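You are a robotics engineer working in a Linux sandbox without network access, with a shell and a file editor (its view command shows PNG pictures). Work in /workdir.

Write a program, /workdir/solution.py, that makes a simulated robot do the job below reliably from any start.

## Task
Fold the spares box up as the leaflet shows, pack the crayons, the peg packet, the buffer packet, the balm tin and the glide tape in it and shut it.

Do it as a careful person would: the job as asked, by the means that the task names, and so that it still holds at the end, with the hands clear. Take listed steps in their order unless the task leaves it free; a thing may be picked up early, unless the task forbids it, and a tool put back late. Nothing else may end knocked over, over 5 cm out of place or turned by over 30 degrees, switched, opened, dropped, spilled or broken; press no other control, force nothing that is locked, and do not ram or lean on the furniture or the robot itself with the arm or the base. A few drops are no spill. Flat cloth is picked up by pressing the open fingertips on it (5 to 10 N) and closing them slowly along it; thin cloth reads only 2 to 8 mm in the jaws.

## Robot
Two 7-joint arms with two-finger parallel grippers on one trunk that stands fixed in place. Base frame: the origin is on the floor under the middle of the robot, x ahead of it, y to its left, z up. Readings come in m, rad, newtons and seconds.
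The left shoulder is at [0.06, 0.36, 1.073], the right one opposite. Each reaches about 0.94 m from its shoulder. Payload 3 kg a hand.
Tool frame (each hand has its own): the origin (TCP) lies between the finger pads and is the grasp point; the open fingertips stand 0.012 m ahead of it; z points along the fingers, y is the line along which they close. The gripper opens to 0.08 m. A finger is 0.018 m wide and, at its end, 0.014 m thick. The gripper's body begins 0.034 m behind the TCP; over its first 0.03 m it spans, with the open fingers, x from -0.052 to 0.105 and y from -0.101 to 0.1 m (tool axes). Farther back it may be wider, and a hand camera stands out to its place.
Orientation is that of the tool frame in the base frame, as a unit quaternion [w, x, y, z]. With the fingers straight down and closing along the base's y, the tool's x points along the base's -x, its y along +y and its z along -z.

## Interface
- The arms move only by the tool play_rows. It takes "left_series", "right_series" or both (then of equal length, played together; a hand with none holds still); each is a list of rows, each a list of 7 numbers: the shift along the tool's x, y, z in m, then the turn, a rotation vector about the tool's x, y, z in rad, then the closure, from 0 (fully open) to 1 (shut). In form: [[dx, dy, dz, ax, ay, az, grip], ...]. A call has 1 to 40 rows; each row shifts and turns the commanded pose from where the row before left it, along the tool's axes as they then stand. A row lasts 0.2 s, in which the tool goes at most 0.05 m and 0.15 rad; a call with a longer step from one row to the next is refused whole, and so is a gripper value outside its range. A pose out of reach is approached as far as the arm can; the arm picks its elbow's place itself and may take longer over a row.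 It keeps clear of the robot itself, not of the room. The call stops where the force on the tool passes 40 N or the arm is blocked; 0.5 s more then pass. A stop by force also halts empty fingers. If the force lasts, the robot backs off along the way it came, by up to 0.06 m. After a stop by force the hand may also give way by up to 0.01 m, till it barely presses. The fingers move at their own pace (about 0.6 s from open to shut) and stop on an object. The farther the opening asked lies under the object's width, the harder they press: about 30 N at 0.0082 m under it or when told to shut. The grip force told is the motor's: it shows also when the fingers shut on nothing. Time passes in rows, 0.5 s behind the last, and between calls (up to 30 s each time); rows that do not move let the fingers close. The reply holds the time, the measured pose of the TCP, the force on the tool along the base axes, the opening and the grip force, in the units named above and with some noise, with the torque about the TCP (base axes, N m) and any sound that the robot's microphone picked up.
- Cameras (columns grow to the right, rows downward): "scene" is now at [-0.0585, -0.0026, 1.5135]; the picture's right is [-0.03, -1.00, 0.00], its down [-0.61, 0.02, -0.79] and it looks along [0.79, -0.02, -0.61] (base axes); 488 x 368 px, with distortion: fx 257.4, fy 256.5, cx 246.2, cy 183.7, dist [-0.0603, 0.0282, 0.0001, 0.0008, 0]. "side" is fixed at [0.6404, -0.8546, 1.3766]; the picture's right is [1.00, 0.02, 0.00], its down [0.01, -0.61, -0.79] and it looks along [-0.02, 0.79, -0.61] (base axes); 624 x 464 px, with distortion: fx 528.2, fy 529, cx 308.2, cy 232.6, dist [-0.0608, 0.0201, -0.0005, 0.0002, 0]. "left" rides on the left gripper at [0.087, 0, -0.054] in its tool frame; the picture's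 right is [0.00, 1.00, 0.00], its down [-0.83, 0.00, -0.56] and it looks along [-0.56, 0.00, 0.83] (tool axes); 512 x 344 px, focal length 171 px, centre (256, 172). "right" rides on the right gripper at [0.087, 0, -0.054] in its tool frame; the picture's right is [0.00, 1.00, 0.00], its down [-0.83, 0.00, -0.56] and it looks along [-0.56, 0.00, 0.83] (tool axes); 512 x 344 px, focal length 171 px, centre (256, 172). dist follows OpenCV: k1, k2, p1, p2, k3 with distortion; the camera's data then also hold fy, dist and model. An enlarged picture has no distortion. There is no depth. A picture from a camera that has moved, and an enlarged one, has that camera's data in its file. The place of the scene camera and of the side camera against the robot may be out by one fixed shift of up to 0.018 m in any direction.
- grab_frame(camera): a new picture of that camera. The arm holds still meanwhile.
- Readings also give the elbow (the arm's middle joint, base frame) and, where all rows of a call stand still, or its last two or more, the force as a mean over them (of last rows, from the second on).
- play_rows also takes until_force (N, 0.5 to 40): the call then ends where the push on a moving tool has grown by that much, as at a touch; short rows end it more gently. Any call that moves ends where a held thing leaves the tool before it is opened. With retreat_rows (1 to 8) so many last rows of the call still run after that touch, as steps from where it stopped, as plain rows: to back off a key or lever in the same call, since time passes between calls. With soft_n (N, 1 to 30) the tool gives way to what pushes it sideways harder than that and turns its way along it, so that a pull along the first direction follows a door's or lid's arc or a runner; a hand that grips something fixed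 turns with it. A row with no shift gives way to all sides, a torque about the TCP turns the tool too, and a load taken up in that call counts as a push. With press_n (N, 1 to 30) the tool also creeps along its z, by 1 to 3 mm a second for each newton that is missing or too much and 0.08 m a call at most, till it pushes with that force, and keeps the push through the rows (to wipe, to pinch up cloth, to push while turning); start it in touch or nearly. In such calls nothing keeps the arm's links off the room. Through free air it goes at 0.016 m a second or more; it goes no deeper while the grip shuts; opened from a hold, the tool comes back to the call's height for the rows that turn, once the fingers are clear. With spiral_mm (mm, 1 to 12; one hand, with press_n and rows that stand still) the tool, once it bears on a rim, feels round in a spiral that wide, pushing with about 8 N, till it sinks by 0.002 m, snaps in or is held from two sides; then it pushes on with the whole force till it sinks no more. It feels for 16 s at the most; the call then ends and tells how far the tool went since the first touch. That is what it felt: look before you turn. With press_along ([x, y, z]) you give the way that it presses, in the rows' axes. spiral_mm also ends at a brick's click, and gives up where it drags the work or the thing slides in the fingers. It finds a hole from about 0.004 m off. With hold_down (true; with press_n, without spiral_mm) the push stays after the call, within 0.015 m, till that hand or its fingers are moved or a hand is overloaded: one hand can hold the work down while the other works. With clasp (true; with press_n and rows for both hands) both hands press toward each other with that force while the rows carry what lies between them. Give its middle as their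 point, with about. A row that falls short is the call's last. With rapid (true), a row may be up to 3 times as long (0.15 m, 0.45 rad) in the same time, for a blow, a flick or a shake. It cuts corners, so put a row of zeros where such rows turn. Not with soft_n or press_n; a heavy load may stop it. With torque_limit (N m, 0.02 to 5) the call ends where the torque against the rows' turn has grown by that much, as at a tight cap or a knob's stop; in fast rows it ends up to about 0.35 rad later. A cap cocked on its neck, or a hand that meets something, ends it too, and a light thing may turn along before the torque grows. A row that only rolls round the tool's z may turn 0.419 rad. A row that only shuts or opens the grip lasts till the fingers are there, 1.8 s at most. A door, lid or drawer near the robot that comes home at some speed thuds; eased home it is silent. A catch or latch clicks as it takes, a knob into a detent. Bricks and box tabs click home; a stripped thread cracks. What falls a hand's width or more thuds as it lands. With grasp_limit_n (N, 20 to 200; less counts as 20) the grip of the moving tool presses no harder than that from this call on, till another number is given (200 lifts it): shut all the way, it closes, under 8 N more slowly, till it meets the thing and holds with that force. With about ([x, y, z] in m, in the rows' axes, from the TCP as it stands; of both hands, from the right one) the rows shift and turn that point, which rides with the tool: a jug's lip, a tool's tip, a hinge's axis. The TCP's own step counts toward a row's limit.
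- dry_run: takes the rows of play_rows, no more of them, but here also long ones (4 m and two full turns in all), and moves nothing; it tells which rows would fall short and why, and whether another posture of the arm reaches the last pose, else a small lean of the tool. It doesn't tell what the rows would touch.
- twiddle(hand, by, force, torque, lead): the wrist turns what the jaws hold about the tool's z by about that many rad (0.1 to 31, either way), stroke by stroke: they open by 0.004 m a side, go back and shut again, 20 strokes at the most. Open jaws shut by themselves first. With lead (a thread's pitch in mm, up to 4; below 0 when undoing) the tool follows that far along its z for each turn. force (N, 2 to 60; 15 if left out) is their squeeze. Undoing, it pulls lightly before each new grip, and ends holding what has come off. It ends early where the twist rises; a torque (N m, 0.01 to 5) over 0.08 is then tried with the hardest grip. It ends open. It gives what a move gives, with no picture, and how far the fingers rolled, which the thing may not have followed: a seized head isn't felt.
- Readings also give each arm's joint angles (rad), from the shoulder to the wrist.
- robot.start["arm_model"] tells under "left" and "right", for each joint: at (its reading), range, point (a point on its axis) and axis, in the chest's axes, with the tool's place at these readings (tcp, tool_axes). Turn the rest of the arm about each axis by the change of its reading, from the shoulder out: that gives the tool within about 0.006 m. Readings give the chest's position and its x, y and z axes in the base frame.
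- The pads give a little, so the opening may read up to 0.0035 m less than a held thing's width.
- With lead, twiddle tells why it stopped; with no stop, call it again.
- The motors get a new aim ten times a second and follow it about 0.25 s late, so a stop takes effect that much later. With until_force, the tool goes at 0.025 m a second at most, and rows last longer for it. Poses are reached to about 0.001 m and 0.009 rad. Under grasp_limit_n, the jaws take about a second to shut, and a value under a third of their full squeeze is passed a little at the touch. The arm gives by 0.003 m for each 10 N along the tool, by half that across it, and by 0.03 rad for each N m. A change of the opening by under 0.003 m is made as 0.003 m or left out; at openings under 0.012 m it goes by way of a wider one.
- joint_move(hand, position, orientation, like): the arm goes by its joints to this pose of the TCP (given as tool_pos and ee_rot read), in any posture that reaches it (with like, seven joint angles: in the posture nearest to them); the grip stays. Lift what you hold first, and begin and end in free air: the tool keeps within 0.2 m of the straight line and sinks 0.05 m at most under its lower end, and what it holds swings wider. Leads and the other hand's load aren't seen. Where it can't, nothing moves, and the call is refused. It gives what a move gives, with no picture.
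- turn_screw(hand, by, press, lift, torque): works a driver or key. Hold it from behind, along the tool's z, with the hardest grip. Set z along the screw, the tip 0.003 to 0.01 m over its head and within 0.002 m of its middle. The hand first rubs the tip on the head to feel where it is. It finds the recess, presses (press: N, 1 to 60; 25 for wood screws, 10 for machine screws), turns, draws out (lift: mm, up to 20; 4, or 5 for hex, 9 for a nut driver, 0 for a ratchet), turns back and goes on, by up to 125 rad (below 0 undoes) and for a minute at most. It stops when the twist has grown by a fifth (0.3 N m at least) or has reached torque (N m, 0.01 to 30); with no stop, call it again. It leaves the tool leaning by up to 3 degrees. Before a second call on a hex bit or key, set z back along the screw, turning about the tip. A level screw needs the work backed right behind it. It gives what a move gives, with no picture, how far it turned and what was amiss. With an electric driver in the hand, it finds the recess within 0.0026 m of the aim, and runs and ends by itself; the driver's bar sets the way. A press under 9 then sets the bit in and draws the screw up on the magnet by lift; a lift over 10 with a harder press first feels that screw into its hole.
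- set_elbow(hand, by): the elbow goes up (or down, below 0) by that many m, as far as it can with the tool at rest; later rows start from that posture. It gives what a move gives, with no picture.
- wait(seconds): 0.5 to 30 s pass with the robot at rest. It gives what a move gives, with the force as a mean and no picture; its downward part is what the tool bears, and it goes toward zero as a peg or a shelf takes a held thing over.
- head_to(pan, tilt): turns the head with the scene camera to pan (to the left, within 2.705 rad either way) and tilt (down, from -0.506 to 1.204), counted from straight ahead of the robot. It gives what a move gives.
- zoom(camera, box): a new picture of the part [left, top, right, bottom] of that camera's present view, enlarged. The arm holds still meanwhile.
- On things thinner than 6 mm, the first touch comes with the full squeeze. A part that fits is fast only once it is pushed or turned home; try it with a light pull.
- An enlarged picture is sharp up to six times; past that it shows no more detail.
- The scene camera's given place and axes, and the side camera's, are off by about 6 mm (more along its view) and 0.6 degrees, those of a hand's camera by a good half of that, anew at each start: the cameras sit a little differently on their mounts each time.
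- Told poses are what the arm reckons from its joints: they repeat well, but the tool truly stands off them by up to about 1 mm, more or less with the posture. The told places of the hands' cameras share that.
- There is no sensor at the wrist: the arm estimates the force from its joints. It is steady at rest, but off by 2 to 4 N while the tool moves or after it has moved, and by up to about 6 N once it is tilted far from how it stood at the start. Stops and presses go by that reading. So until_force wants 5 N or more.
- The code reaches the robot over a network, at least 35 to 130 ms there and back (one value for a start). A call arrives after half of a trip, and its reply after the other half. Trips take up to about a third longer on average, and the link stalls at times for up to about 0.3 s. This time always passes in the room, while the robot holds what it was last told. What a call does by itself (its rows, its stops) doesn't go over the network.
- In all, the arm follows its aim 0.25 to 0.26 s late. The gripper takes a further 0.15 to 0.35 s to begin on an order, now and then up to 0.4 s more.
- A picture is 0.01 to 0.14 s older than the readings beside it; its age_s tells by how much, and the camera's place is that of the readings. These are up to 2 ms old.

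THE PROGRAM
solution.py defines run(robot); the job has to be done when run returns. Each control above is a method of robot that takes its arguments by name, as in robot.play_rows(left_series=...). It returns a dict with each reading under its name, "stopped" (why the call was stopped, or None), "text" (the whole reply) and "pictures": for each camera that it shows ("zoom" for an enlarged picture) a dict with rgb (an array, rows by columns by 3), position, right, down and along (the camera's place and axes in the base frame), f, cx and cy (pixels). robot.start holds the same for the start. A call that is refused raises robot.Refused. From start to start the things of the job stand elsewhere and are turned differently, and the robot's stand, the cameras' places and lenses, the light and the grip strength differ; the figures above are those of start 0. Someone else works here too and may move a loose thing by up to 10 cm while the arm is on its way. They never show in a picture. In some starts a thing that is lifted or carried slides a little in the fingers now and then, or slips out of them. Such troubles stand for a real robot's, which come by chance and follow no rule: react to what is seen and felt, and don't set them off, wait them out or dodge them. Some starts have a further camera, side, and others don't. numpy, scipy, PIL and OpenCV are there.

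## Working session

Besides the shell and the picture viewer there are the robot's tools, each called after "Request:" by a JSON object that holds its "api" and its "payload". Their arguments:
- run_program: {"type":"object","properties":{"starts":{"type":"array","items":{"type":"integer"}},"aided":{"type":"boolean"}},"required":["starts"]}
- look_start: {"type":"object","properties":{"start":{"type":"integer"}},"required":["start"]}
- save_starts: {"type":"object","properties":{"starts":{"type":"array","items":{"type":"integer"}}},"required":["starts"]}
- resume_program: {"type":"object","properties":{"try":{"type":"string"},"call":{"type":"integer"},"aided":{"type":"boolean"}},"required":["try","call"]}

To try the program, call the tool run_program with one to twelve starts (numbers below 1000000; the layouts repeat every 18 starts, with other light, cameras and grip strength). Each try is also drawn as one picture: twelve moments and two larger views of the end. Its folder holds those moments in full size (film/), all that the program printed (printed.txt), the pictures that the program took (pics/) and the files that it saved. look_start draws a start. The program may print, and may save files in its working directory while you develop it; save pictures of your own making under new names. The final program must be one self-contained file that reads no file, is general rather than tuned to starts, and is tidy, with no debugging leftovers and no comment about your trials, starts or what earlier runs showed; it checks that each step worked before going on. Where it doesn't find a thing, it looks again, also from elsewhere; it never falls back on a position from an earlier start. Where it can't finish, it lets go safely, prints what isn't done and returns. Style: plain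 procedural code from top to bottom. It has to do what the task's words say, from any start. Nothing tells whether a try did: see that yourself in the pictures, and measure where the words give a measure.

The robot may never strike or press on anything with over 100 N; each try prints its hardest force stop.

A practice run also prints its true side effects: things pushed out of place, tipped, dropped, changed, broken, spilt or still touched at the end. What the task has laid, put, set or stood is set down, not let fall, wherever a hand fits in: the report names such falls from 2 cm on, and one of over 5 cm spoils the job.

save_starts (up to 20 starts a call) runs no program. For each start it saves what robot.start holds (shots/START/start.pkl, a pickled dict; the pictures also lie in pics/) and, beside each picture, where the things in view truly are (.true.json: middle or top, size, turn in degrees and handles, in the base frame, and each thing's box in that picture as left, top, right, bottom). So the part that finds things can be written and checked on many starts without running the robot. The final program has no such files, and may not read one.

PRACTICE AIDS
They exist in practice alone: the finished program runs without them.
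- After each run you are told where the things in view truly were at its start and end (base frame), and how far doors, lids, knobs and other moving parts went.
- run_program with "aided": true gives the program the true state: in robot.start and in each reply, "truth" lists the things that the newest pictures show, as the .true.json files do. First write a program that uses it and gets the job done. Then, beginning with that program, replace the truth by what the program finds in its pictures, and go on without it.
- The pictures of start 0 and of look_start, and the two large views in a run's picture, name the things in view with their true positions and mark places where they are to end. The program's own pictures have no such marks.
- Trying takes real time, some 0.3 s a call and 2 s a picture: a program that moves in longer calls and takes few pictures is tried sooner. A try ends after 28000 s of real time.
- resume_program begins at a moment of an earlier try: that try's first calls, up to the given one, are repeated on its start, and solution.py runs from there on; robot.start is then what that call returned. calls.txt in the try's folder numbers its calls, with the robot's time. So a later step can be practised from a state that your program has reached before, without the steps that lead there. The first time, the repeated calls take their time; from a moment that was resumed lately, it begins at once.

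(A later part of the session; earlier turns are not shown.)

```bash
cd /workdir && cat src/c_see.py
```

```text
# ---------------------------------------------------------------- seeing

def outline_marks():
    """Points along the rims of all panels: panel number, place, outward normal, and whether the rim is cut."""
    marks = []
    for number, (name, (_, corners)) in enumerate(PANELS.items()):
        corners = np.array(corners, float)
        creases = [np.array(c[:2], float) for n, (parent, c) in PANELS.items() if parent and name in (n, parent)]
        for a, b in zip(corners, np.roll(corners, -1, axis=0)):
            along, length = unit(b - a), np.linalg.norm(b - a)
            normal = along[::-1] * [1, -1]
            normal *= np.sign(normal @ (a - corners.mean(axis=0)))
            cut = not any(np.abs((crease - a) @ normal).max() < 0.5 for crease in creases)
            marks += [(number, *a + d * along, 0, *normal, 0, cut) for d in np.arange(4, length - 3, 4)]
    marks = np.array(marks)
    return marks[:, 0].astype(int), marks[:, 1:4], marks[:, 4:7], marks[:, 7] > 0


MARK_PANEL, MARK_PLACE, MARK_NORMAL, MARK_CUT = outline_marks()


def panel_frames(state):
    """For each panel the turn and shift that take it from the flat blank to where it stands."""
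    frames = {}
    for name, (parent, corners) in PANELS.items():
        if parent is None:
            frames[name] = rotation([0, 0, state['yaw']]), np.array([state['x'], state['y'], state['table'] + 1.5])
            continue
        a, b, c = np.c_[corners[:3], np.zeros(3)]
        fold = rotation(unit(b - a) * np.sign(np.cross(b - a, c - a)[2]) * state[name])
        turn, shift = frames[parent]
        frames[name] = turn @ fold, shift + turn @ (a - fold @ a)
    return np.array([f[0] for f in frames.values()]), np.array([f[1] for f in frames.values()])


def picture(hand):
    """A picture of the hand's camera, with a measure of teal that is naught on wood, grey and black."""
    view = dict(arm['robot'].grab_frame(camera=hand)['pictures'][hand], hand=hand)
    return analysed(view)


def analysed(view):
    view['smooth'] = cv2.GaussianBlur(np.asarray(view['rgb'], np.float32), (0, 0), 0.7)
    red, green, blue = cv2.split(view['smooth'])
    view['teal'] = 3 * green - 2 * red - blue
    view['purity'] = np.where((blue > red) & (blue > 0.7 * green), view['teal'] / (green + 8), 0)
    return view


def camera(view, state):
    axes = np.array([view['right'], view['down'], view['along']])
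    error = np.array([state[k] for k in MOUNT[view['hand']]])
    return 1000 * np.array(view['position']) + error[:3] @ axes, rotation(error[3:]) @ axes


def project(view, state, points):
    eye, axes = camera(view, state)
    local = (points - eye) @ axes.T
    return local[..., :2] / np.maximum(local[..., 2:], 1) * view['f'] + [view['cx'], view['cy']]


def ground(view, pixels, height):
    """Where the lines of sight through these pixels come down to this height."""
    eye, axes = camera(view, world)
    rays = (pixels - [view['cx'], view['cy']]) / view['f'] @ axes[:2] + axes[2]
    return eye + rays * (height - eye[2]) / np.minimum(rays[..., 2:], -1e-3)


def sample(image, pixels, outside=np.nan):
    return map_coordinates(image, [pixels[..., 1], pixels[..., 0]], order=1, cval=outside)


def rim_points(view, state, frames):
    """Where the teal ends at each mark, the way out of the panel as the camera sees it, and the rim's seen width."""
    turns, shifts = frames[0][MARK_PANEL], frames[1][MARK_PANEL]
    points = np.einsum('nij,nj->ni', turns, MARK_PLACE) + shifts
    normal, face = np.einsum('nij,nj->ni', turns, MARK_NORMAL), turns[:, :, 2]
    toward = unit(camera(view, state)[0] - points)
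    facing, edge_on = (toward * face).sum(1, keepdims=True), (toward * normal).sum(1, keepdims=True)
    out = unit(normal * np.abs(facing) - face * np.sign(facing) * edge_on)
    points += 1.5 * np.where(MARK_CUT[:, None], face * np.sign(facing), out)
    return points, out, np.abs(facing[:, 0]), 3 * edge_on[:, 0]


def covered(eye, points, frames):
    """For each point and each panel: how far the panel lies before it on the line of sight (NaN if off that line)."""
    ahead = []
    for turn, shift, (_, corners) in zip(*frames, PANELS.values()):
        begin, ray = (eye - shift) @ turn, (points - eye) @ turn
        part = -begin[2] / np.where(np.abs(ray[:, 2]) < 1e-6, 1e-6, ray[:, 2])
        offset = (begin + part[:, None] * ray)[:, None, :2] - corners
        edges = np.roll(corners, -1, axis=0) - corners
        sides = edges[:, 0] * offset[..., 1] - edges[:, 1] * offset[..., 0]
        inside = ((sides > 0).all(axis=1) | (sides < 0).all(axis=1)) & (part > 0)
        ahead.append(np.where(inside, (1 - part) * np.linalg.norm(ray, axis=1), np.nan))
    return np.array(ahead).T


def visible_rims(view, state):
    """The marks at which this camera should see teal end: their numbers, pixels and outward directions."""
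    frames, eye = panel_frames(state), camera(view, state)[0]
    points, out, facing, rim = rim_points(view, state, frames)
    hidden = (covered(eye, points - 2 * out, frames) > 2.5).any(axis=1)
    backed = np.isfinite(covered(eye, points - 4 * out, frames)).any(axis=1)
    clear = np.isnan(covered(eye, points + 4 * out, frames)).all(axis=1)
    pixels = project(view, state, points)
    along = np.cross(out, unit(eye - points))
    way = unit(project(view, state, points + along) - pixels)[:, ::-1] * [1, -1]
    way *= np.sign(((project(view, state, points + out) - pixels) * way).sum(axis=1))[:, None]
    framed = ((pixels > 6) & (pixels < np.array(view['teal'].shape[::-1]) - 7)).all(axis=1)
    numbers = np.flatnonzero(framed & ~hidden & backed & (clear | MARK_CUT & (rim > 2)))
    return numbers, pixels[numbers], way[numbers]


def find_rims(view, state, reach):
    """The visible marks, whether teal ends within `reach` pixels of each, where it does, and the outward way."""
    numbers, pixels, way = visible_rims(view, state)
    steps = np.arange(-reach - 2, reach + 2.1, 0.5)
    line = pixels[:, None] + steps[:, None] * way[:, None]
    teal, purity = sample(view['teal'], line), sample(view['purity'], line)
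    drop = np.nan_to_num(teal[:, 2:-6] - teal[:, 6:-2])
    inner, outer = np.fmax(purity[:, :-8], purity[:, 2:-6]), np.fmin(purity[:, 8:], purity[:, 6:-2])
    merit = drop * ((inner > 0.5) & (outer < 0.72 * inner) & (drop > 8)) / (1 + (steps[4:-4] / reach) ** 2)
    rows, best = np.arange(len(numbers)), merit.argmax(axis=1)
    middle = np.clip(best, 1, drop.shape[1] - 2)
    before, peak, after = (drop[rows, middle + k] for k in (-1, 0, 1))
    offset = steps[4 + middle] + np.clip(0.25 * (after - before) / np.maximum(2 * peak - before - after, 0.1), -1, 1)
    return numbers, merit[rows, best] > 0, pixels + offset[:, None] * way, way


def fit(views, spread, reaches=(8, 5, 3, 2)):
    """Refine the values of `world` that are named in `spread` (name: how far it may be out) on the card's rims."""
    names = list(spread)
    guess, sigma = np.array([world[k] for k in names]), np.array(list(spread.values()))

    def misfit(values):
        state = {**world, **dict(zip(names, values))}
        frames = panel_frames(state)
        return np.concatenate([(values - guess) / sigma] + [
            ((project(view, state, rim_points(view, state, frames)[0][numbers]) - pixels) * way).sum(axis=1)[found]
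            for view, (numbers, found, pixels, way) in zip(views, rims)])

    for reach in reaches:
        rims = [find_rims(view, world, reach) for view in views]
        best = least_squares(misfit, [world[k] for k in names], loss='cauchy', f_scale=reach / 4, max_nfev=15)
        world.update(zip(names, best.x))


def support(views, state, names=tuple(PANELS)):
    """How many of these panels' marks are seen where they should be, and how many should be seen."""
    wanted = [list(PANELS).index(name) for name in names]
    rims = [find_rims(view, state, 1.5) for view in views]
    found = np.concatenate([found[np.isin(MARK_PANEL[numbers], wanted)] for numbers, found, _, _ in rims])
    return found.sum(), max(len(found), 1)


def search_box(views, span, turn):
    """Try places up to `span` mm and `turn` degrees from the one believed, and take the best."""
    steps = np.arange(-span, span + 1, 7)
    grid = np.array([(x, y, 0) for x in steps for y in steps])
    centre, best = np.array([world['x'], world['y'], 0]), (-np.inf,)
    for yaw in world['yaw'] + np.arange(-turn, turn + 1, 4):
        state, score = {**world, 'yaw': yaw}, 0
        for view in views:
            numbers = visible_rims(view, state)[0][::4]
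            points, out = (v[numbers] for v in rim_points(view, state, panel_frames(state))[:2])
            teal = (view['purity'] > 0.5).astype(np.float32)
            for offset in (-7, 7):
                pixels = project(view, state, points + offset * out + grid[:, None])
                score = score - np.sign(offset) * sample(teal, pixels, 0.5).sum(axis=1) / max(len(numbers), 1)
        best = max(best, (score.max(), *(centre + grid[score.argmax()])[:2], yaw))
    world.update(x=best[1], y=best[2], yaw=best[3])


def viewpoints(raised=0):
    """A picture from each hand, from over the two ends of the box."""
    for hand in HANDS[::-1]:
        rise(hand)
    for hand, y in (('right', -140), ('left', 240)):
        hover(hand, [min(world['x'], 620) + 50, world['y'] + y, world['table'] + 220 + raised, -12, 0, 0, 80])
    return [picture(hand) for hand in HANDS]


def survey(*moved):
    """Find the box again, and the angles of the named creases, which may be anywhere."""
    for raised in (0, 50):
        views = viewpoints(raised)
        if locate(views, moved):
            return views
    raise Failed('the box is not seen as it should be')


def stray_area(views, state):
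    """How many pixels are teal where the box should not be, or not teal where it should be."""
    frames, total = panel_frames(state), 0
    for view in views:
        drawn = np.zeros(view['purity'].shape, np.uint8)
        for turn, shift, (_, corners) in zip(*frames, PANELS.values()):
            cv2.fillConvexPoly(drawn, project(view, state, corners @ turn.T[:2] + shift).round().astype(np.int32), 1)
        total += np.count_nonzero(drawn != (view['purity'] > 0.5))
    return total


def search_crease(views, name):
    """Try all angles of a crease, and take the best."""
    carried = [name] + [n for n, (parent, _) in PANELS.items() if parent == name]

    def merit(angle):
        found, expected = support(views, {**world, name: angle}, carried)
        return found - 0.4 * expected - stray_area(views, {**world, name: angle}) / 40 - abs(angle - world[name]) / 15

    world[name] = max(np.arange(-9, 130, 3.0), key=merit)


def locate(views, moved=()):
    """Fit the box to these views; search farther round if they don't bear the fit out."""
    place = {'x': 20, 'y': 20, 'yaw': 10}
    believed = dict(world)
    for span in (0, 126):
        if span:
            search_box(views, span, 32)
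        fit(views, place, (8, 5, 3))
        for name in moved * len(moved):
            search_crease(views, name)
        fast = LOCKED if world['latched'] else ('wall top', 'inner wall')
        standing = [name for name in PANELS if (abs(world[name]) > 10 or name in moved) and name not in fast]
        fit(views, {**place, **{name: 3 for name in standing}}, (3, 2, 2))
        found, expected = support(views, world)
        if found > 0.65 * expected:
            return True
        world.update(believed)
    return False


def approach(hand, q, posture=None):
    """Go to the place over pose q, and make sure from there that the box is still where it was seen."""
    hover(hand, q, posture=posture)
    check_box(hand)


def check_box(hand):
    found, expected = support([picture(hand)], world)
    if expected > 60 and found < 0.3 * expected:
        raise Failed('the box is not where it was')


def calibrate():
    """Find the flat blank, and from several views of it the errors of the two camera mounts."""
    views = viewpoints(30)
    search_box(views, 210, 44)
    fit(views, {'x': 20, 'y': 20, 'yaw': 10})
    middle, table = world['y'] + 75, world['table']
    for hand in HANDS:
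        park(OTHER[hand])
        s = SIDE[hand]
        for q in ([660, middle, table + 170, -15, 0, 0], [640, middle + 40 * s, table + 230, 0, 15 * s, -90 * s],
                  [640, middle, table + 200, 15, 0, -170 * s], [670, middle + 130 * s, table + 130, -8, 0, 0]):
            hover(hand, [*q, 80], table + 120)
            views.append(picture(hand))
    mounts = {key: 3 if k < 3 else 0.3 for hand in HANDS for k, key in enumerate(MOUNT[hand])}
    fit(views, {'x': 20, 'y': 20, 'yaw': 10, **mounts}, (10, 6, 3, 2, 2))
    if any(found < 0.55 * expected for found, expected in (support([view], world) for view in views)):
        raise Failed('the views of the blank do not agree')


def find_edge(views):
    """The table's near edge: its x abreast of the box, and its turn."""
    xs, ys = np.arange(400, 720.0), world['y'] + np.arange(-330, 480, 6.0)
    ground = np.stack([*np.meshgrid(xs, ys), np.full((len(ys), len(xs)), world['table'])], axis=-1)
    points = []
    for view in views:
        red, _, blue = (sample(c, project(view, world, ground)) for c in cv2.split(view['smooth']))
        wood = np.nan_to_num(red - blue)
        step = cv2.filter2D(wood, -1, np.r_[-np.ones(8), 0, np.ones(8)][None] / 8)
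        best = step.argmax(axis=1)
        rows = np.arange(len(ys))
        good = (step[rows, best] > 20) & (np.abs(red - blue)[rows, np.maximum(best - 8, 0)] < 25)
        points += list(zip(xs[best[good]], ys[good] - world['y']))
    if len(points) < 40:
        raise Failed("the table's edge is not seen")
    x, y = np.array(points).T
    line = least_squares(lambda p: p[0] + p[1] * y / 100 - x, [np.median(x), 0], loss='cauchy').x
    world.update({'edge': line[0], 'edge y': world['y'], 'edge turn': -np.degrees(np.arctan(line[1] / 100))})


def prism(name, x, y, yaw, foot):
    """The corners of a thing that lies at this place."""
    size, round_ = THINGS[name][:2]
    turns = np.arange(0, 360, 15)
    ring = np.c_[cos(turns), sin(turns)] if round_ else np.array([(1, 1), (1, -1), (-1, -1), (-1, 1)])
    ring = ring * size[:2] / 2 @ rotation([0, 0, yaw])[:2, :2].T + [x, y]
    return np.vstack([np.c_[ring, np.full(len(ring), z)] for z in (foot, foot + size[2])])


def colours(view, name):
    """Masks of a picture: the thing's own colour, what would suit the thing or its label, and what is unlike wood."""
    pixels = np.mgrid[0:512:6, 0:290:6].reshape(2, -1).T  # below these rows the gripper's body shows
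    x, y, _ = ground(view, pixels, world['table']).T
    wood = view['smooth'][pixels[:, 1], pixels[:, 0]]
    wood = np.median([128 * WOOD, *wood[(x > 560) & (x < 1000) & (np.abs(y) < 600) & (wood[:, 0] > 1.15 * wood[:, 2])]], axis=0)
    balanced = np.float32(view['smooth'] * WOOD * wood.mean() / wood)
    hue, saturation, value = cv2.split(cv2.cvtColor(balanced / 255, cv2.COLOR_RGB2HSV))
    (first, last), least = THINGS[name][2:4]
    off_hue = np.abs((hue - (first + last) / 2 + 180) % 360 - 180) - (last - first) / 2
    own = (off_hue < 0) & (saturation > least) & (value > 0.1)
    card = (hue > 160) & (hue < 202) & (saturation > 0.3)
    suits = own | ~card & ((off_hue < 35) | (saturation < 0.3) & (value > 0.2))
    tint = (balanced + 3) / (balanced.mean(axis=2, keepdims=True) + 3)
    unlike = np.clip(2 * np.linalg.norm(tint - WOOD, axis=2) / np.linalg.norm(WOOD - 1) - 0.7, own, 1)
    return own, np.float32(suits), np.float32(unlike)


def contrast(view, mask, corners, blur=1):
    """How much higher the mask is just inside the outline of these corners than just outside it."""
    hull = cv2.convexHull(project(view, world, corners).astype(np.float32))[:, 0]
    edges = np.roll(hull, -1, axis=0) - hull
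    rim = hull + np.linspace(0.06, 0.94, 8)[:, None, None] * edges
    out = unit(edges)[:, ::-1] * [1, -1]
    reach = blur * np.sqrt(cv2.contourArea(hull)) * np.array([0.025, 0.06, 0.13])[:, None, None, None] * out
    step = sample(mask, rim - reach, 0.5) - sample(mask, rim + reach, 0.5)
    return np.average(step.mean(axis=(0, 1)), weights=np.linalg.norm(edges, axis=1))


def in_box_frame(points):
    return (np.array(points)[..., :2] - [world['x'], world['y']]) @ rotation([0, 0, world['yaw']])[:2, :2]


def foot_at(spot):
    """The height of what a thing lies on: the card or the table."""
    X, Y = in_box_frame(spot)
    return world['table'] + (3 if abs(X) < 96 and -86 < Y < 300 else 0)


def find_thing(view, name):
    """The x, y and yaw of a thing, from the outline that fits best round a patch of its colour; None if it isn't seen."""
    size, round_ = THINGS[name][:2]
    own, suits, unlike_wood = colours(view, name)
    count, blobs = cv2.connectedComponents(cv2.dilate(own.astype(np.uint8), np.ones((5, 5), np.uint8)))
    eye, axes = camera(view, world)
    patches, found = [], []
    for k in range(1, count):
        pixels = np.argwhere(own & (blobs == k))[:, ::-1]
        spot = ground(view, pixels.mean(axis=0), world['table'] + size[2])
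        depth = (spot - eye) @ axes[2]
        area = len(pixels) * (depth / view['f']) ** 2
        if depth < 600 and 430 < spot[0] < 1060 and 30 < area < 6000:
            patches.append((area, *spot[:2]))
    for _, *spot in sorted(patches)[-6:]:
        foot = foot_at(spot)
        mask = suits if foot > world['table'] else suits * unlike_wood

        def misfit(p, blur=1):
            return -contrast(view, mask, prism(name, *p, foot), blur)

        steps = np.arange(-5, 6) * size[0] / 10
        tries = [(spot[0] + x, spot[1] + y, yaw) for x in steps for y in steps for yaw in range(0, 1 if round_ else 180, 20)]
        for guess in sorted(tries, key=lambda p: misfit(p, 2))[:3]:
            simplex = guess + np.vstack([np.zeros(3), np.diag([4, 4, 8])])
            best = minimize(misfit, guess, method='Nelder-Mead', options={'initial_simplex': simplex, 'xatol': 0.1})
            found.append((best.fun, *best.x))
    return np.array(min(found)[1:]) if found and min(found)[0] < -0.48 else None
```

```bash
cd /workdir && cat src/d_fold.py
```

```text
# ---------------------------------------------------------------- folding

def work(what, action, inside, moved, done):
    """Do a step with the box this far inside the table's edge and look at it, up to four times, till it is done."""
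    for _ in range(4):
        if done():
            return
        try:
            if inside:
                slide(inside)
            action()
        except Failed as why:
            print(f'Broke off while {what}: {why}')
            back_off()
        survey(*moved)
    if not done():
        raise Failed(f'{what} did not work')


def overhang(Y=0):
    """How far the box's middle line is inside the table's edge, at this Y."""
    x, y = at([0, Y, 0])[:2]
    return x - world['edge'] + (y - world['edge y']) * np.tan(np.radians(world['edge turn']))


def free_lane():
    """The y for the box at which both ends of the blank are clear of the things on the table."""
    low, high = -200, -20
    for name, spot in world['things'].items():
        x, y, _ = prism(name, *spot, 0).T
        if x.min() < world['x'] + 110 and spot[1] < world['y']:
            low = max(low, y.max() + 196)
        elif x.min() < world['x'] + 90:
            high = min(high, y.min() - 345)
    return np.clip(-120, low + 20, high - 20) if high - low > 40 else (low + high) / 2


def aim_box(inside):
    world.update(y=world['lane'], yaw=world['edge turn'] + SKEW)
    world['x'] -= overhang() - inside


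def drag_blank(inside):
    """Slide the flat blank with the fingertips of both hands."""
    def both(height):
        return {'left': [lowest_at([0, 220, height], (0, -10), -90)], 'right': [lowest_at([0, -40, height], (0, 10), 90)]}

    for hand in HANDS:
        approach(hand, both(130)[hand][0])
    play(both(60))
    play(both(12))
    play(both(-2), step=4)
    aim_box(inside - 0.08 * (overhang() - inside))
    play(both(-2), step=8)
    play(both(6), step=4)
    play(both(80))


def lead_box(inside):
    """Slide the box by its far side, which stands."""
    def pinch(opening):
        side = world['far side']
        return at([96.3 + 38 * cos(side), 35, 1.5 + 38 * sin(side)], (side - 90, 0), 90, opening, (0, 0, 0))

    park('left')
    approach('right', pinch(36))
    go('right', shifted(pinch(36), z=60), step=40)
    go('right', pinch(36), step=12)
    grip('right', 0, grasp_limit_n=20)
    aim_box(inside)
    go('right', pinch(0), step=8)
    grip('right', 30)


def slide(inside):
    """Bring the box into its lane, along the table's edge and this far inside it."""
    for _ in range(4):
        errors = overhang() - inside, world['y'] - world['lane'], world['yaw'] - world['edge turn'] - SKEW
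        if (np.abs(errors) < ([8, 15, 3] if inside > 70 else [5, 15, 1.4])).all():
            return
        (lead_box if world['far side'] > 70 else drag_blank)(inside)
        survey()
    raise Failed('the box does not slide into place')


def start_far_creases():
    """Hold the far panels down and tip the rest of the blank up, so that they stand off the table afterwards."""
    def under(angle, radius=244, height=0):
        return at([96 - radius * cos(angle), -20, radius * sin(angle) + height], (28, 14), 0, 0, (-9, 0, -6))

    park('right')
    hold('left', (118, 131), (0, 0), -180, 80, push=26)
    approach('right', at([-180, -20, 140]))
    go('right', at([-180, -20, 50], (10, 5)), under(0, 274, -10), under(0, 244, -10), step=25)
    go('right', *map(under, np.linspace(0, 54, 12)), step=10)
    wait(5)
    go('right', *map(under, np.linspace(54, 24, 5)), step=10)
    go('left', shifted(arm['left'], z=16), step=4)
    rise('left')
    go('right', *map(under, np.linspace(24, 0, 5)), under(0, 244, -10), step=8)
    go('right', under(0, 274, -10), at([-180, -20, 50], (10, 5)), at([-180, -20, 140]))
    world['far side'] = world['far wing'] = 24


def fold_far(name, hand, crease, width, top, lean, yaw):
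    """Take a raised far panel by its rim with the side of the fingers, and bend it over."""
    def pose(angle):
        if angle >= 80:
            return bearing(crease, (1, 0), angle, width - 11, lean, yaw)
        rim = crease + width * np.array([cos(angle), 0, sin(angle)]) + 1.5 * np.array([sin(angle), 0, -cos(angle)])
        return at(rim - [0.04 * (80 - angle), 0, 0], lean, yaw, 0, (-9, 0, 12 - min(14, rim[2] - 6)))

    first = np.clip(world[name] - 10, 14, 60)
    outside = shifted(pose(first), x=12)
    approach(hand, outside)
    go(hand, shifted(outside, z=60), shifted(outside, z=10), step=40)
    go(hand, outside, *map(pose, [first, *(a for a in range(20, 80, 10) if a > first)]), step=4)
    go(hand, *map(pose, [90, 100, *np.linspace(110, top, 5)]), step=5)
    crease_for(hand, [sin(top), 0, -cos(top)])
    go(hand, *map(pose, [*np.linspace(top, 85, 5), 70]), step=8)
    go(hand, shifted(arm[hand], x=8))
    rise(hand)
    world[name] = 0.59 * top


def fold_near(name, hand, crease, width, top, lean, holder):
    """Bend a panel that stands over the table's edge up from below."""
    def pose(angle):
        return bearing(crease, (-1, 0), angle, width - 11, lean, 0)

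    outside = shifted(pose(-25), x=-40)
    approach(hand, outside, ELBOW_AHEAD)
    go(hand, outside, step=40)
    hold(*holder)
    go(hand, pose(-25), *map(pose, np.linspace(-10, top, 13)), step=6)
    crease_for(hand, [-sin(top), 0, -cos(top)])
    go(hand, *map(pose, np.linspace(top, 60, 6)), step=8)
    rise(holder[0])
    go(holder[0], shifted(arm[holder[0]], y=90 * SIDE[holder[0]], z=50))
    go(hand, shifted(arm[hand], x=-20))
    rise(hand)
    world[name] = 0.59 * top


def fold_far_side():
    park('right')
    hold('left', (-15, 35), (15, 0), 0, 70)
    fold_far('far side', 'right', np.array([96, -30, 1.5]), 51.5, 152, (-8, 15), 180)
    world['far front ear'] = world['far back ear'] = -17


def fold_near_side():
    park('left')
    fold_near('near side', 'right', np.array([-96, -30, 1.5]), 51.5, 152, (48, 6), ('left', (28, 30), (6, 0), -180, 70, 26))
    world['near front ear'] = world['near back ear'] = -19


def fold_far_wing():
    park('left')
    hold('right', (-17, 206), (17, 0), 0, 70)
    fold_far('far wing', 'left', np.array([92, 255, 1.5]), 42, 150, (-13, -15), -180)


def fold_near_wing():
    park('right')
    fold_near('near wing', 'left', np.array([-92, 256, 1.5]), 42, 150, (47, -7), ('right', (26, 214), (5, 5), 180, 50))


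def fold_ear(hand, end, wall):
    """Pinch an ear from above and turn it about its crease."""
    s, e, name = 1 if end == 'far' else -1, 1 if wall == 'back' else -1, f'{end} {wall} ear'
    side = max(world[f'{end} side'], 88)
    upward, inward = np.array([s * cos(side), 0, sin(side)]), np.array([-s * sin(side), 0, cos(side)])
    flip = -180 if name == 'near back ear' else 0

    def pose(angle, opening=0):
        point = [s * 96.3, e * 83, 1.5] + 36 * upward + 44 * (np.array([0, e * cos(angle), 0]) + inward * sin(angle))
        return at(point, (s * (side - 90), 0), s * e * (angle - 90) + flip, opening, (0, 0, 0))

    first = max(world[name], -5)
    approach(hand, pose(first))
    go(hand, shifted(pose(first, 44), z=70), step=40)
    go(hand, pose(first, 44), step=12)
    grip(hand, 0, grasp_limit_n=20)
    if measured(hand)[6] < 0.5:
        raise Failed('the ear is not in the jaws')
    go(hand, *map(pose, np.linspace(first, 150, 22)[1:]), step=8)
    wait(8)
    go(hand, *map(pose, np.linspace(150, 88, 9)[1:]), step=8)
    grip(hand, 24)
    rise(hand)
    world[name] = 87


def fold_ears(wall):
    hand, holder = HANDS[::-1] if wall == 'front' else HANDS
    park(hand)
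    if world['latched']:
        hold(holder, (0, -83), (0, 35), 90, top=54)
    else:
        hold(holder, (8, 200 if wall == 'front' else -165), (0, -15 * SIDE[holder]), -90 * SIDE[holder])
    for end in ('far', 'near') if wall == 'front' else ('near', 'far'):
        if world[f'{end} {wall} ear'] < 78:
            fold_ear(hand, end, wall)


def start_front_wall():
    """Lift the front panels by the corner that stands over the table's edge."""
    def pose(angle):
        return bearing(np.array([-84, -86.5, 1.5]), (0, -1), angle, 98, (20, 40), 90)

    park('right')
    hold('left', (-5, 35), (0, 0), 0, 60)
    outside = shifted(pose(-7), x=-25, y=-12)
    approach('right', outside)
    go('right', shifted(outside, z=60), outside, step=30)
    go('right', pose(-7), step=6)
    go('right', *map(pose, np.linspace(5, 90, 9)), step=8)
    wait(4)
    go('right', *map(pose, np.linspace(80, 30, 5)), step=12)
    go('right', shifted(arm['right'], y=-25))
    world['front wall'] = 46


def astride(height, lean=0, gap=34, opening=None, Y=-88.5):
    """Jaws either side of the front wall, with the outer fingertip at this height."""
    return shifted(at([0, Y, height], (0, lean), 0, gap, (0, -gap / 2, 12)), opening=opening)


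def roll_front_wall():
    """Stand the front wall up, roll the inner wall over the ears, and press its tabs into their slots."""
    def pushing(angle, height, radius):
        point = [0, -86.5 - radius * cos(angle) - 1.5 * sin(angle), height + radius * sin(angle) - 1.5 * cos(angle)]
        return at(point, (0, 12), 0, 34, (0, 31, 12))

    park('right')
    hold('left', (0, 85), (0, -10), -90, 80, push=18, top=49)
    rolled_before = world['inner wall'] > 30
    outside = astride(32, 12, 74, Y=-133) if rolled_before else shifted(pushing(35, 1.5, 92), y=-20)
    approach('right', outside)
    go('right', shifted(outside, z=60), outside, step=30, grasp_limit_n=24)
    if rolled_before:
        go('right', astride(34, 12, 66, Y=-112), astride(42, 12, 50), *[astride(44, 12)] * 3, step=4)
    else:
        go('right', *[pushing(a, 1.5, 92) for a in (40, 55, 70, 85)], step=8)
        go('right', *[pushing(a, 53, 42) for a in (100, 110, 125, 135, 145, 155, 165, 175)], step=6)
    world.update({'front wall': 50, 'wall top': 56, 'inner wall': 60})
    go('right', astride(42, 10), astride(30, 5), astride(18), astride(12), step=3)
    arm['clicks'] = 0
    walk_tabs()
    go('left', shifted(arm['left'], y=-12), step=3)
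    go('left', shifted(arm['left'], z=12), shifted(arm['left'], y=15, z=60), step=6)
    seat_tabs()
    go('right', *[astride(12, 0, 9.5, 30)] * 4, until_force=40)
    go('right', astride(70, 0, 9.5, 30), step=10)


def walk_tabs():
    """Close the jaws on the two walls; rocking them walks the tabs over the floor to their slots."""
    def nudge(*poses, **options):
        go('right', *poses, until_force=40, **options)
        if arm['reply']['stopped']:
            go('left', shifted(holder, z=1.5), step=2, until_force=30)

    holder = arm['left'].copy()
    for gap in (28, 22, 16):
        nudge(*[astride(11, 0, gap)] * 3)
    for stroke in range(18):
        gap = max(measured('right')[6] - 4, 9.5)
        nudge(astride(11, 0, gap, 0), astride(14, 7, gap, 0), astride(11, 0, gap, 0), grasp_limit_n=24 if stroke < 6 else 32)
        if measured('right')[6] < 10.2:
            return
    raise Failed('the inner wall does not come upright')


def seat_tabs():
    """Rock the double wall and push it down, till both tabs have clicked."""
    for attempt in range(8):
        rocking = [astride(height, lean, 9.5, 0) for height, lean in ((14, 7), (11, 0), (14, -11), (11, 0))]
        go('right', *rocking, until_force=40, grasp_limit_n=22)
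        for height in range(7, -10, -2):
            if arm['clicks'] < 2 and force('right')[2] < 28 + attempt:
                go('right', astride(height, 0, 9.5, 0), step=2, until_force=25)
        if arm['clicks'] > 1:
            world.update(LOCKED, latched=True)
            return
        go('right', astride(11, 0, 9.5, 0), *[astride(11, 0, 9.5, 15)] * 4, step=4, until_force=40)
        go('right', *[astride(11, 0, 9.5, 0)] * 3, until_force=40)


def fold_flap():
    """Crease the flap to less than square: its spring against the inner wall is what keeps the lid shut."""
    crease, top = np.array([-overhang(335) - 21, 300.5, 1.5]), 120

    def pose(angle):
        if angle >= 68:
            return bearing(crease, (0, 1), angle, 33, (0, -17), -90)
        rim = crease + 44 * np.array([0, cos(angle), sin(angle)]) + 1.5 * np.array([0, sin(angle), -cos(angle)])
        return at(rim - [0, 0.04 * (80 - angle), 0], (0, -17), -90, 0, (-9, 0, -1))

    park('left')
    hold('right', (8, 182), (0, 10), 90)
    outside = shifted(pose(0), y=15, z=-3)
    approach('left', outside)
    go('left', shifted(outside, z=30))
    go('left', outside, shifted(pose(0), z=-3), *map(pose, (0, 10, 20, 30)), step=4)
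    go('left', *map(pose, [40, 50, 60, 80, 90, 100, 110, top]), step=5)
    crease_for('left', [0, sin(top), -cos(top)])
    go('left', *map(pose, np.linspace(top, 70, 6)), step=8)
    go('left', shifted(arm['left'], y=16))
    world['flap'] = 0.59 * top


def work_ears(wall, inside):
    ears = [f'near {wall} ear', f'far {wall} ear']
    work(f'folding the {wall} ears', lambda: fold_ears(wall), inside, ears,
         lambda: min(world[ear] for ear in ears) >= 78)


def fold_box():
    work('starting the far creases', start_far_creases, 80, ['far side', 'far wing'],
         lambda: min(world['far side'], world['far wing']) > 16)
    work('folding the far side', fold_far_side, 80, ['far side'], lambda: world['far side'] > 78)
    work('folding the near side', fold_near_side, 80, ['near side'], lambda: world['near side'] > 78)
    work_ears('front', 80)
    work_ears('back', 80)
    work('lifting the front wall', start_front_wall, 53, ['front wall'], lambda: world['front wall'] > 30)
    work('rolling the front wall in', roll_front_wall, 53, ['front wall'], lambda: world['latched'] and world['front wall'] > 80)
    work_ears('back', 53)
    work('folding the far wing', fold_far_wing, 53, ['far wing'], lambda: world['far wing'] > 83)
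    work('folding the near wing', fold_near_wing, 53, ['near wing'], lambda: world['near wing'] > 83)
    work('folding the flap', fold_flap, 53, ['flap'], lambda: world['flap'] > 58)
```

```bash
cd /workdir && cat src/e_pack.py; cat B M N R
```

```text
# ---------------------------------------------------------------- packing

def look_for(name):
    """Where a thing lies: on the table at either end of the box, or in the box; None if it isn't seen."""
    ends = [('left', 690, 400), ('right', 690, -250)][::1 if THINGS[name][4][1] > 0 else -1]
    for height in (240, 190, 300):
        for hand, x, y in [ends[0], ('right', world['x'] + 30, 0), ('left', world['x'] + 90, 190), ends[1]]:
            park(OTHER[hand])
            hover(hand, [x, world['y'] + y, world['table'] + height, -10, 0, 0, 80])
            spot = find_thing(picture(hand), name)
            if spot is not None:
                return spot
    return None


def take(hand, name, spot, grasp):
    """Look at a thing from close by till it is seen at rest, grip it as `grasp` says for its place, and lift it a little."""
    hover(hand, shifted(grasp(spot), z=140))
    for _ in range(4):
        go(hand, shifted(grasp(spot), z=70))
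        before, spot = spot, find_thing(picture(hand), name)
        if spot is None or np.linalg.norm((spot - before)[:2]) > 40:
            raise Failed('it is not where it was seen')
        if np.linalg.norm((spot - before)[:2]) < 6:
            break
    go(hand, shifted(grasp(spot), z=24))
    go(hand, grasp(spot), step=5, until_force=10)
    if arm['reply']['stopped']:
        raise Failed('the fingers have met something beside it')
    grip(hand, 0, grasp_limit_n=20)
    if np.abs(measured(hand)[6] + 1 - np.array(THINGS[name][0])).min() > 6:
        raise Failed('it is not in the jaws')
    go(hand, shifted(arm[hand], z=28), step=10)


def set_down(hand, pose):
    """Lower what the hand holds till it touches, and let go only if that is at about the right height."""
    go(hand, shifted(pose, z=max(arm[hand][2] - pose[2], 25)), step=20)
    go(hand, pose, step=4, until_force=7)
    if measured(hand)[2] > pose[2] + 12:
        raise Failed('something is in the way of setting it down')
    grip(hand, measured(hand)[6] + 7)
    go(hand, shifted(arm[hand], z=70), step=10)


def grasp_pose(spot, turn, lean, offset, opening):
    """Fingers beside a thing, `offset` from its middle in the direction `turn`, and leaning that way."""
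    way = np.array([cos(turn), sin(turn)])
    q = np.array([0, 0, 0, *lean * way, turn, min(opening, 80)])
    q[:3] = [*spot[:2] + offset * way, foot_at(spot) + 12.5] - 7 * tool_axes(q)[:, 2]
    return q


def from_shoulder(hand, spot):
    """How far off a place is for this arm, and in which direction."""
    x, y = spot[:2] - [60, 360 * SIDE[hand]]
    return np.hypot(x, y), np.degrees(np.arctan2(y, x))


def fetch(hand, name, spot):
    """Take a thing that is too far off for an upright hand with a leaning one, and set it down nearer."""
    size, round_ = THINGS[name][:2]

    def grasp(place):
        distance, outward = from_shoulder(hand, place)
        pitch = 90 if size[0] < 70 else 180
        turn = outward if round_ else outward + (place[2] - outward + pitch / 2) % pitch - pitch / 2
        camera_up = SIDE[hand] * (turn - outward) > -25
        q = grasp_pose(place, turn, 20 if not camera_up else 38 if distance < 875 else 42, min(886 - distance, 0), 80)
        q[5] -= 180 * SIDE[hand] * camera_up
        return q

    def room(place):
        return min([110] + [np.linalg.norm(place - s[:2]) for n, s in world['things'].items() if n != name])

    place = max((np.array([x, SIDE[hand] * y]) for x in (760, 700, 640) for y in (340, 410, 480)), key=room)
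    take(hand, name, spot, grasp)
    set_down(hand, np.r_[place, arm[hand][2] - 27.5, arm[hand][3:]])


def put(hand, name, spot, mishaps):
    """Carry a thing to its place in the box, or back if that is barred. After a mishap it is gripped another way."""
    size, round_, _, _, (X, Y, yaw, offset) = THINGS[name]
    yaw *= -SIDE[hand]

    def grasp(place):
        turn = -SIDE[hand] * (0, 0, 90, 45, -45)[mishaps % 5] if round_ else (place[2] - yaw + 90) % 180 - 90
        return grasp_pose(place, yaw + turn, 0, offset, size[1] + (16, 11)[mishaps % 2])

    take(hand, name, spot, grasp)
    source = shifted(arm[hand], z=-28)
    slot = at([X + offset * cos(yaw), Y + offset * sin(yaw), 11], yaw=yaw)
    inland = np.r_[at([45, Y, 11])[:3], slot[3:]]
    try:
        go(hand, shifted(source, z=64), step=15)
        go(hand, shifted(inland, z=60), shifted(slot, z=60), step=25)
        check_box(hand)
        set_down(hand, slot)
    except Failed:
        wait(1)
        if measured(hand)[6] > 12:
            go(hand, shifted(arm[hand], z=slot[2] + 60 - arm[hand][2]), step=10)
            set_down(hand, source)
        raise


def well_placed(name, spot):
    """Whether a thing lies near its own place, and clear of where the wings and the flap come down."""
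    if spot is None:
        return False
    X, Y = in_box_frame(prism(name, *spot, 0)).T
    return np.linalg.norm(in_box_frame(spot) - THINGS[name][4][:2]) < 14 and np.abs(X).max() < 89 and Y.min() > -66


def pack(name):
    """Put a thing in its place, looking for it anew after each mishap; tell whether it is there."""
    spot, mishaps, dropped = look_for(name), 0, False
    for _ in range(7):
        if spot is None or well_placed(name, spot) and not dropped:
            break
        hand = 'left' if spot[1] > world['y'] + 130 else 'right'
        park(OTHER[hand])
        try:
            if from_shoulder(hand, spot)[0] > 775 or spot[0] > 815:
                fetch(hand, name, spot)
            else:
                put(hand, name, spot, mishaps)
            rise(hand)
            spot, dropped = find_thing(picture(hand), name), False
        except Failed as why:
            print(f'Broke off while packing the {name}: {why}')
            back_off()
            survey()
            spot, mishaps, dropped = None, mishaps + 1, True
        if spot is None:
            spot = look_for(name)
    world['things'].pop(name, None)
    return well_placed(name, spot)


def pack_box():
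    """Pack all things; then look at them together, and see to any that is not in its place."""
    unseen = list(THINGS)
    for _ in range(3):
        left_out = [name for name in unseen if not pack(name)]
        views = survey()
        unseen = [name for name in THINGS if not any(well_placed(name, find_thing(view, name)) for view in views)]
        if not unseen:
            return
    if left_out:
        raise Failed('these are not packed: ' + ', '.join(left_out))


# ---------------------------------------------------------------- shutting

def on_lid(back, lid, radius, lean, X=0, roll=0):
    """Shut fingers on the lid, `radius` from its crease; back wall and lid stand at these angles from flat."""
    along, normal = np.array([0, cos(lid), sin(lid)]), np.array([0, sin(lid), -cos(lid)])
    point = np.array([X, 86.5 + 51 * cos(back), 1.5 + 51 * sin(back)]) + radius * along
    tilt = 180 - lid + lean
    corner = 9 * abs(sin(tilt)) * normal + 9 * np.sign(tilt) * (1 - abs(cos(tilt))) * along
    return at(point + 1.5 * normal + corner, (roll, lean), -90)


def shut_lid():
    """Swing the lid over with the left hand; the right one holds the box, then tucks the flap in."""
    def guide(Y, height):
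        return at([0, Y, height], (0, 40), 90, 60, (-9, 0, 12))

    def lifting(angle):
        return bearing(np.array([-overhang(290) - 24, 86.5, 1.5]), (0, 1), angle, 203 - 0.35 * angle, (16, -40), -90)

    approach('right', guide(-86, 150))
    go('right', guide(-86, 75))
    go('right', guide(-86, 52), step=3)
    swing = [(50, 55, 145, -45, -50, 8), (65, 70, 140, -50, -25), (80, 88, 135, -50), (90, 105, 125, -48),
             (90, 120, 110, -45), (90, 135, 92, -37), (90, 150, 76, -28)]
    back, lid = world['back wall'], min(world['back wall'] + world['lid'], 150)
    if lid < 25:
        outside = shifted(lifting(0), y=35, z=-10)
        approach('left', outside)
        go('left', shifted(outside, z=50), outside, step=30)
        go('left', shifted(lifting(0), z=-10), step=6)
        go('left', *map(lifting, np.linspace(0, 40, 6)), step=10)
    else:
        outside = on_lid(back - 5, lid - 10, 125, -48)
        hover('left', shifted(outside, y=40), 1020)
        go('left', shifted(outside, y=40), outside, step=15)
    go('left', *[on_lid(*pose) for pose in swing if pose[1] >= lid], step=8)
    go('right', guide(-92, 64), guide(-104, 75), step=5)
    go('left', on_lid(90, 156, 72, -24), on_lid(90, 162, 70, -22), step=4)
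    go('right', guide(-88, 75), guide(-72, 74), step=3)
    play({'left': [on_lid(90, 168, 70, -22)], 'right': [guide(-74, 70)]}, step=2)
    go('right', guide(-100, 75), guide(-130, 150), step=20)
    go('left', *[on_lid(90, a, 70, -22) for a in (174, 178, 181.5)], step=3)
    wait(8)
    go('left', shifted(arm['left'], z=15), step=3)
    rise('left')
    world.update({'back wall': 88, 'lid': 91, 'flap': 89})


def push_back(inside=125):
    """Push the shut box back onto the table."""
    park('left')
    start = at([-122, 0, 22], opening=80)
    approach('right', start)
    go('right', shifted(start, z=60), start, step=20)
    finish = at([inside - overhang() - 107, 0, 22], opening=80)
    go('right', finish, step=6)
    go('right', shifted(finish, x=-15))
    world['x'] += inside - overhang()


def shut_box():
    work('shutting the lid', shut_lid, 0, ['back wall', 'lid'], lambda: world['back wall'] + world['lid'] > 172)
    work('pushing the box back', push_back, 0, [], lambda: overhang() > 105)


def run(robot):
    arm.update(robot=robot, reply=robot.start, clicks=0, left=np.zeros(7), right=np.zeros(7))
    arm.update({hand: measured(hand) for hand in HANDS})
    world.update({key: 0 for key in [*PANELS, *MOUNT['left'], *MOUNT['right']]}, x=680, y=-100, yaw=0, table=740,
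                 latched=False)
    try:
        calibrate()
        views = survey()
        find_edge(views)
        world['things'] = {name: spot for view in views for name in THINGS
                           if (spot := find_thing(view, name)) is not None}
        world['lane'] = free_lane()
        fold_box()
        pack_box()
        shut_box()
    except (Failed, robot.Refused) as why:
        back_off()
        print(f'Not done: {why}')
#!/bin/bash
# B truth|half|vis|final
cd /workdir; cat src/a_head.py src/b_move.py src/c_see.py src/d_fold.py src/e_pack.py > solution.py
[ $1 = final ] && exit
cat src/dev.py >> solution.py
case $1 in truth) echo "USE_TRUTH=True";; half) echo "USE_TRUTH=1";; *) echo "USE_TRUTH=False";; esac >> solution.py
#!/bin/bash
# summary of the latest run(s): M [pattern] [width]
n=$(ls runs | sort | tail -1 | cut -d_ -f1)
for d in runs/${n}_*; do echo "== $d"; grep -v '^\.' $d/log.txt | sed -e 's/ STATE.*//' -e 's/  */ /g' -e 's/the force on the tool passed its limit/F/' -e 's/; the commanded pose.*//' | grep -E "${1:-.}" | cut -c1-${2:-230}; done
#!/bin/bash
# N run from to [width]: per-call details
sed -e 's/ STATE.*//' -e 's/  */ /g' -e 's/the force on the tool passed its limit/F/' -e 's/; the commanded pose.*//' -e 's/\[ /[/g' -e 's/\. / /g' -e 's/\.\]/]/g' runs/$1/log.txt | awk -v a=$2 -v b=$3 '{ if (match($0,/#[0-9]+/)) n=substr($0,RSTART+1,RLENGTH-1)+0; if (n>=a && n<=b) print }' | grep -v viewpoints | cut -c1-${4:-170}
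#!/usr/bin/env python3
# R run step-pattern truth|vis 'code'  : build a solution that resumes at that STEP
import sys,re,subprocess,textwrap
run,pat,mode=sys.argv[1:4]; code=sys.argv[4] if len(sys.argv)>4 else sys.stdin.read()
l=[l for l in open(f'/workdir/runs/{run}/log.txt') if l.startswith('STEP') and re.search(pat,l.split('STATE')[0])][0]
if code=='rest': code=f"D['from']={pat!r}\nfold_box(); pack_box(); shut_box()"
n=int(re.search(r'#(\d+)',l)[1]); st=l.split('STATE')[1].strip()
subprocess.run(['/workdir/B',mode])
open('/workdir/solution.py','a').write(f'''
def mark(what): log(f"STEP {{what}} #{{D['n']}} STATE",repr((dump_world(),{{h:arm[h].round(2).tolist() for h in HANDS}})))
def dev_run():
{textwrap.indent(textwrap.dedent(code).strip(),'    ')}
def run(robot):
    w,a={st}
    D['n']={n}; world.update(w); world.setdefault('latched',w['inner wall']>90); world['things']={{k:np.array(v) for k,v in w.get('things',{{}}).items()}}; arm.update({{h:np.array(a[h]) for h in a}},robot=Spy(robot),clicks=0,reply=robot.start)
    for t in robot.start.get('truth',[]): D['T'][t['name']]=(D['n'],t)
    try: dev_run()
    except Failed as e: log('FAILED',e)
''')
print(run,n)
```

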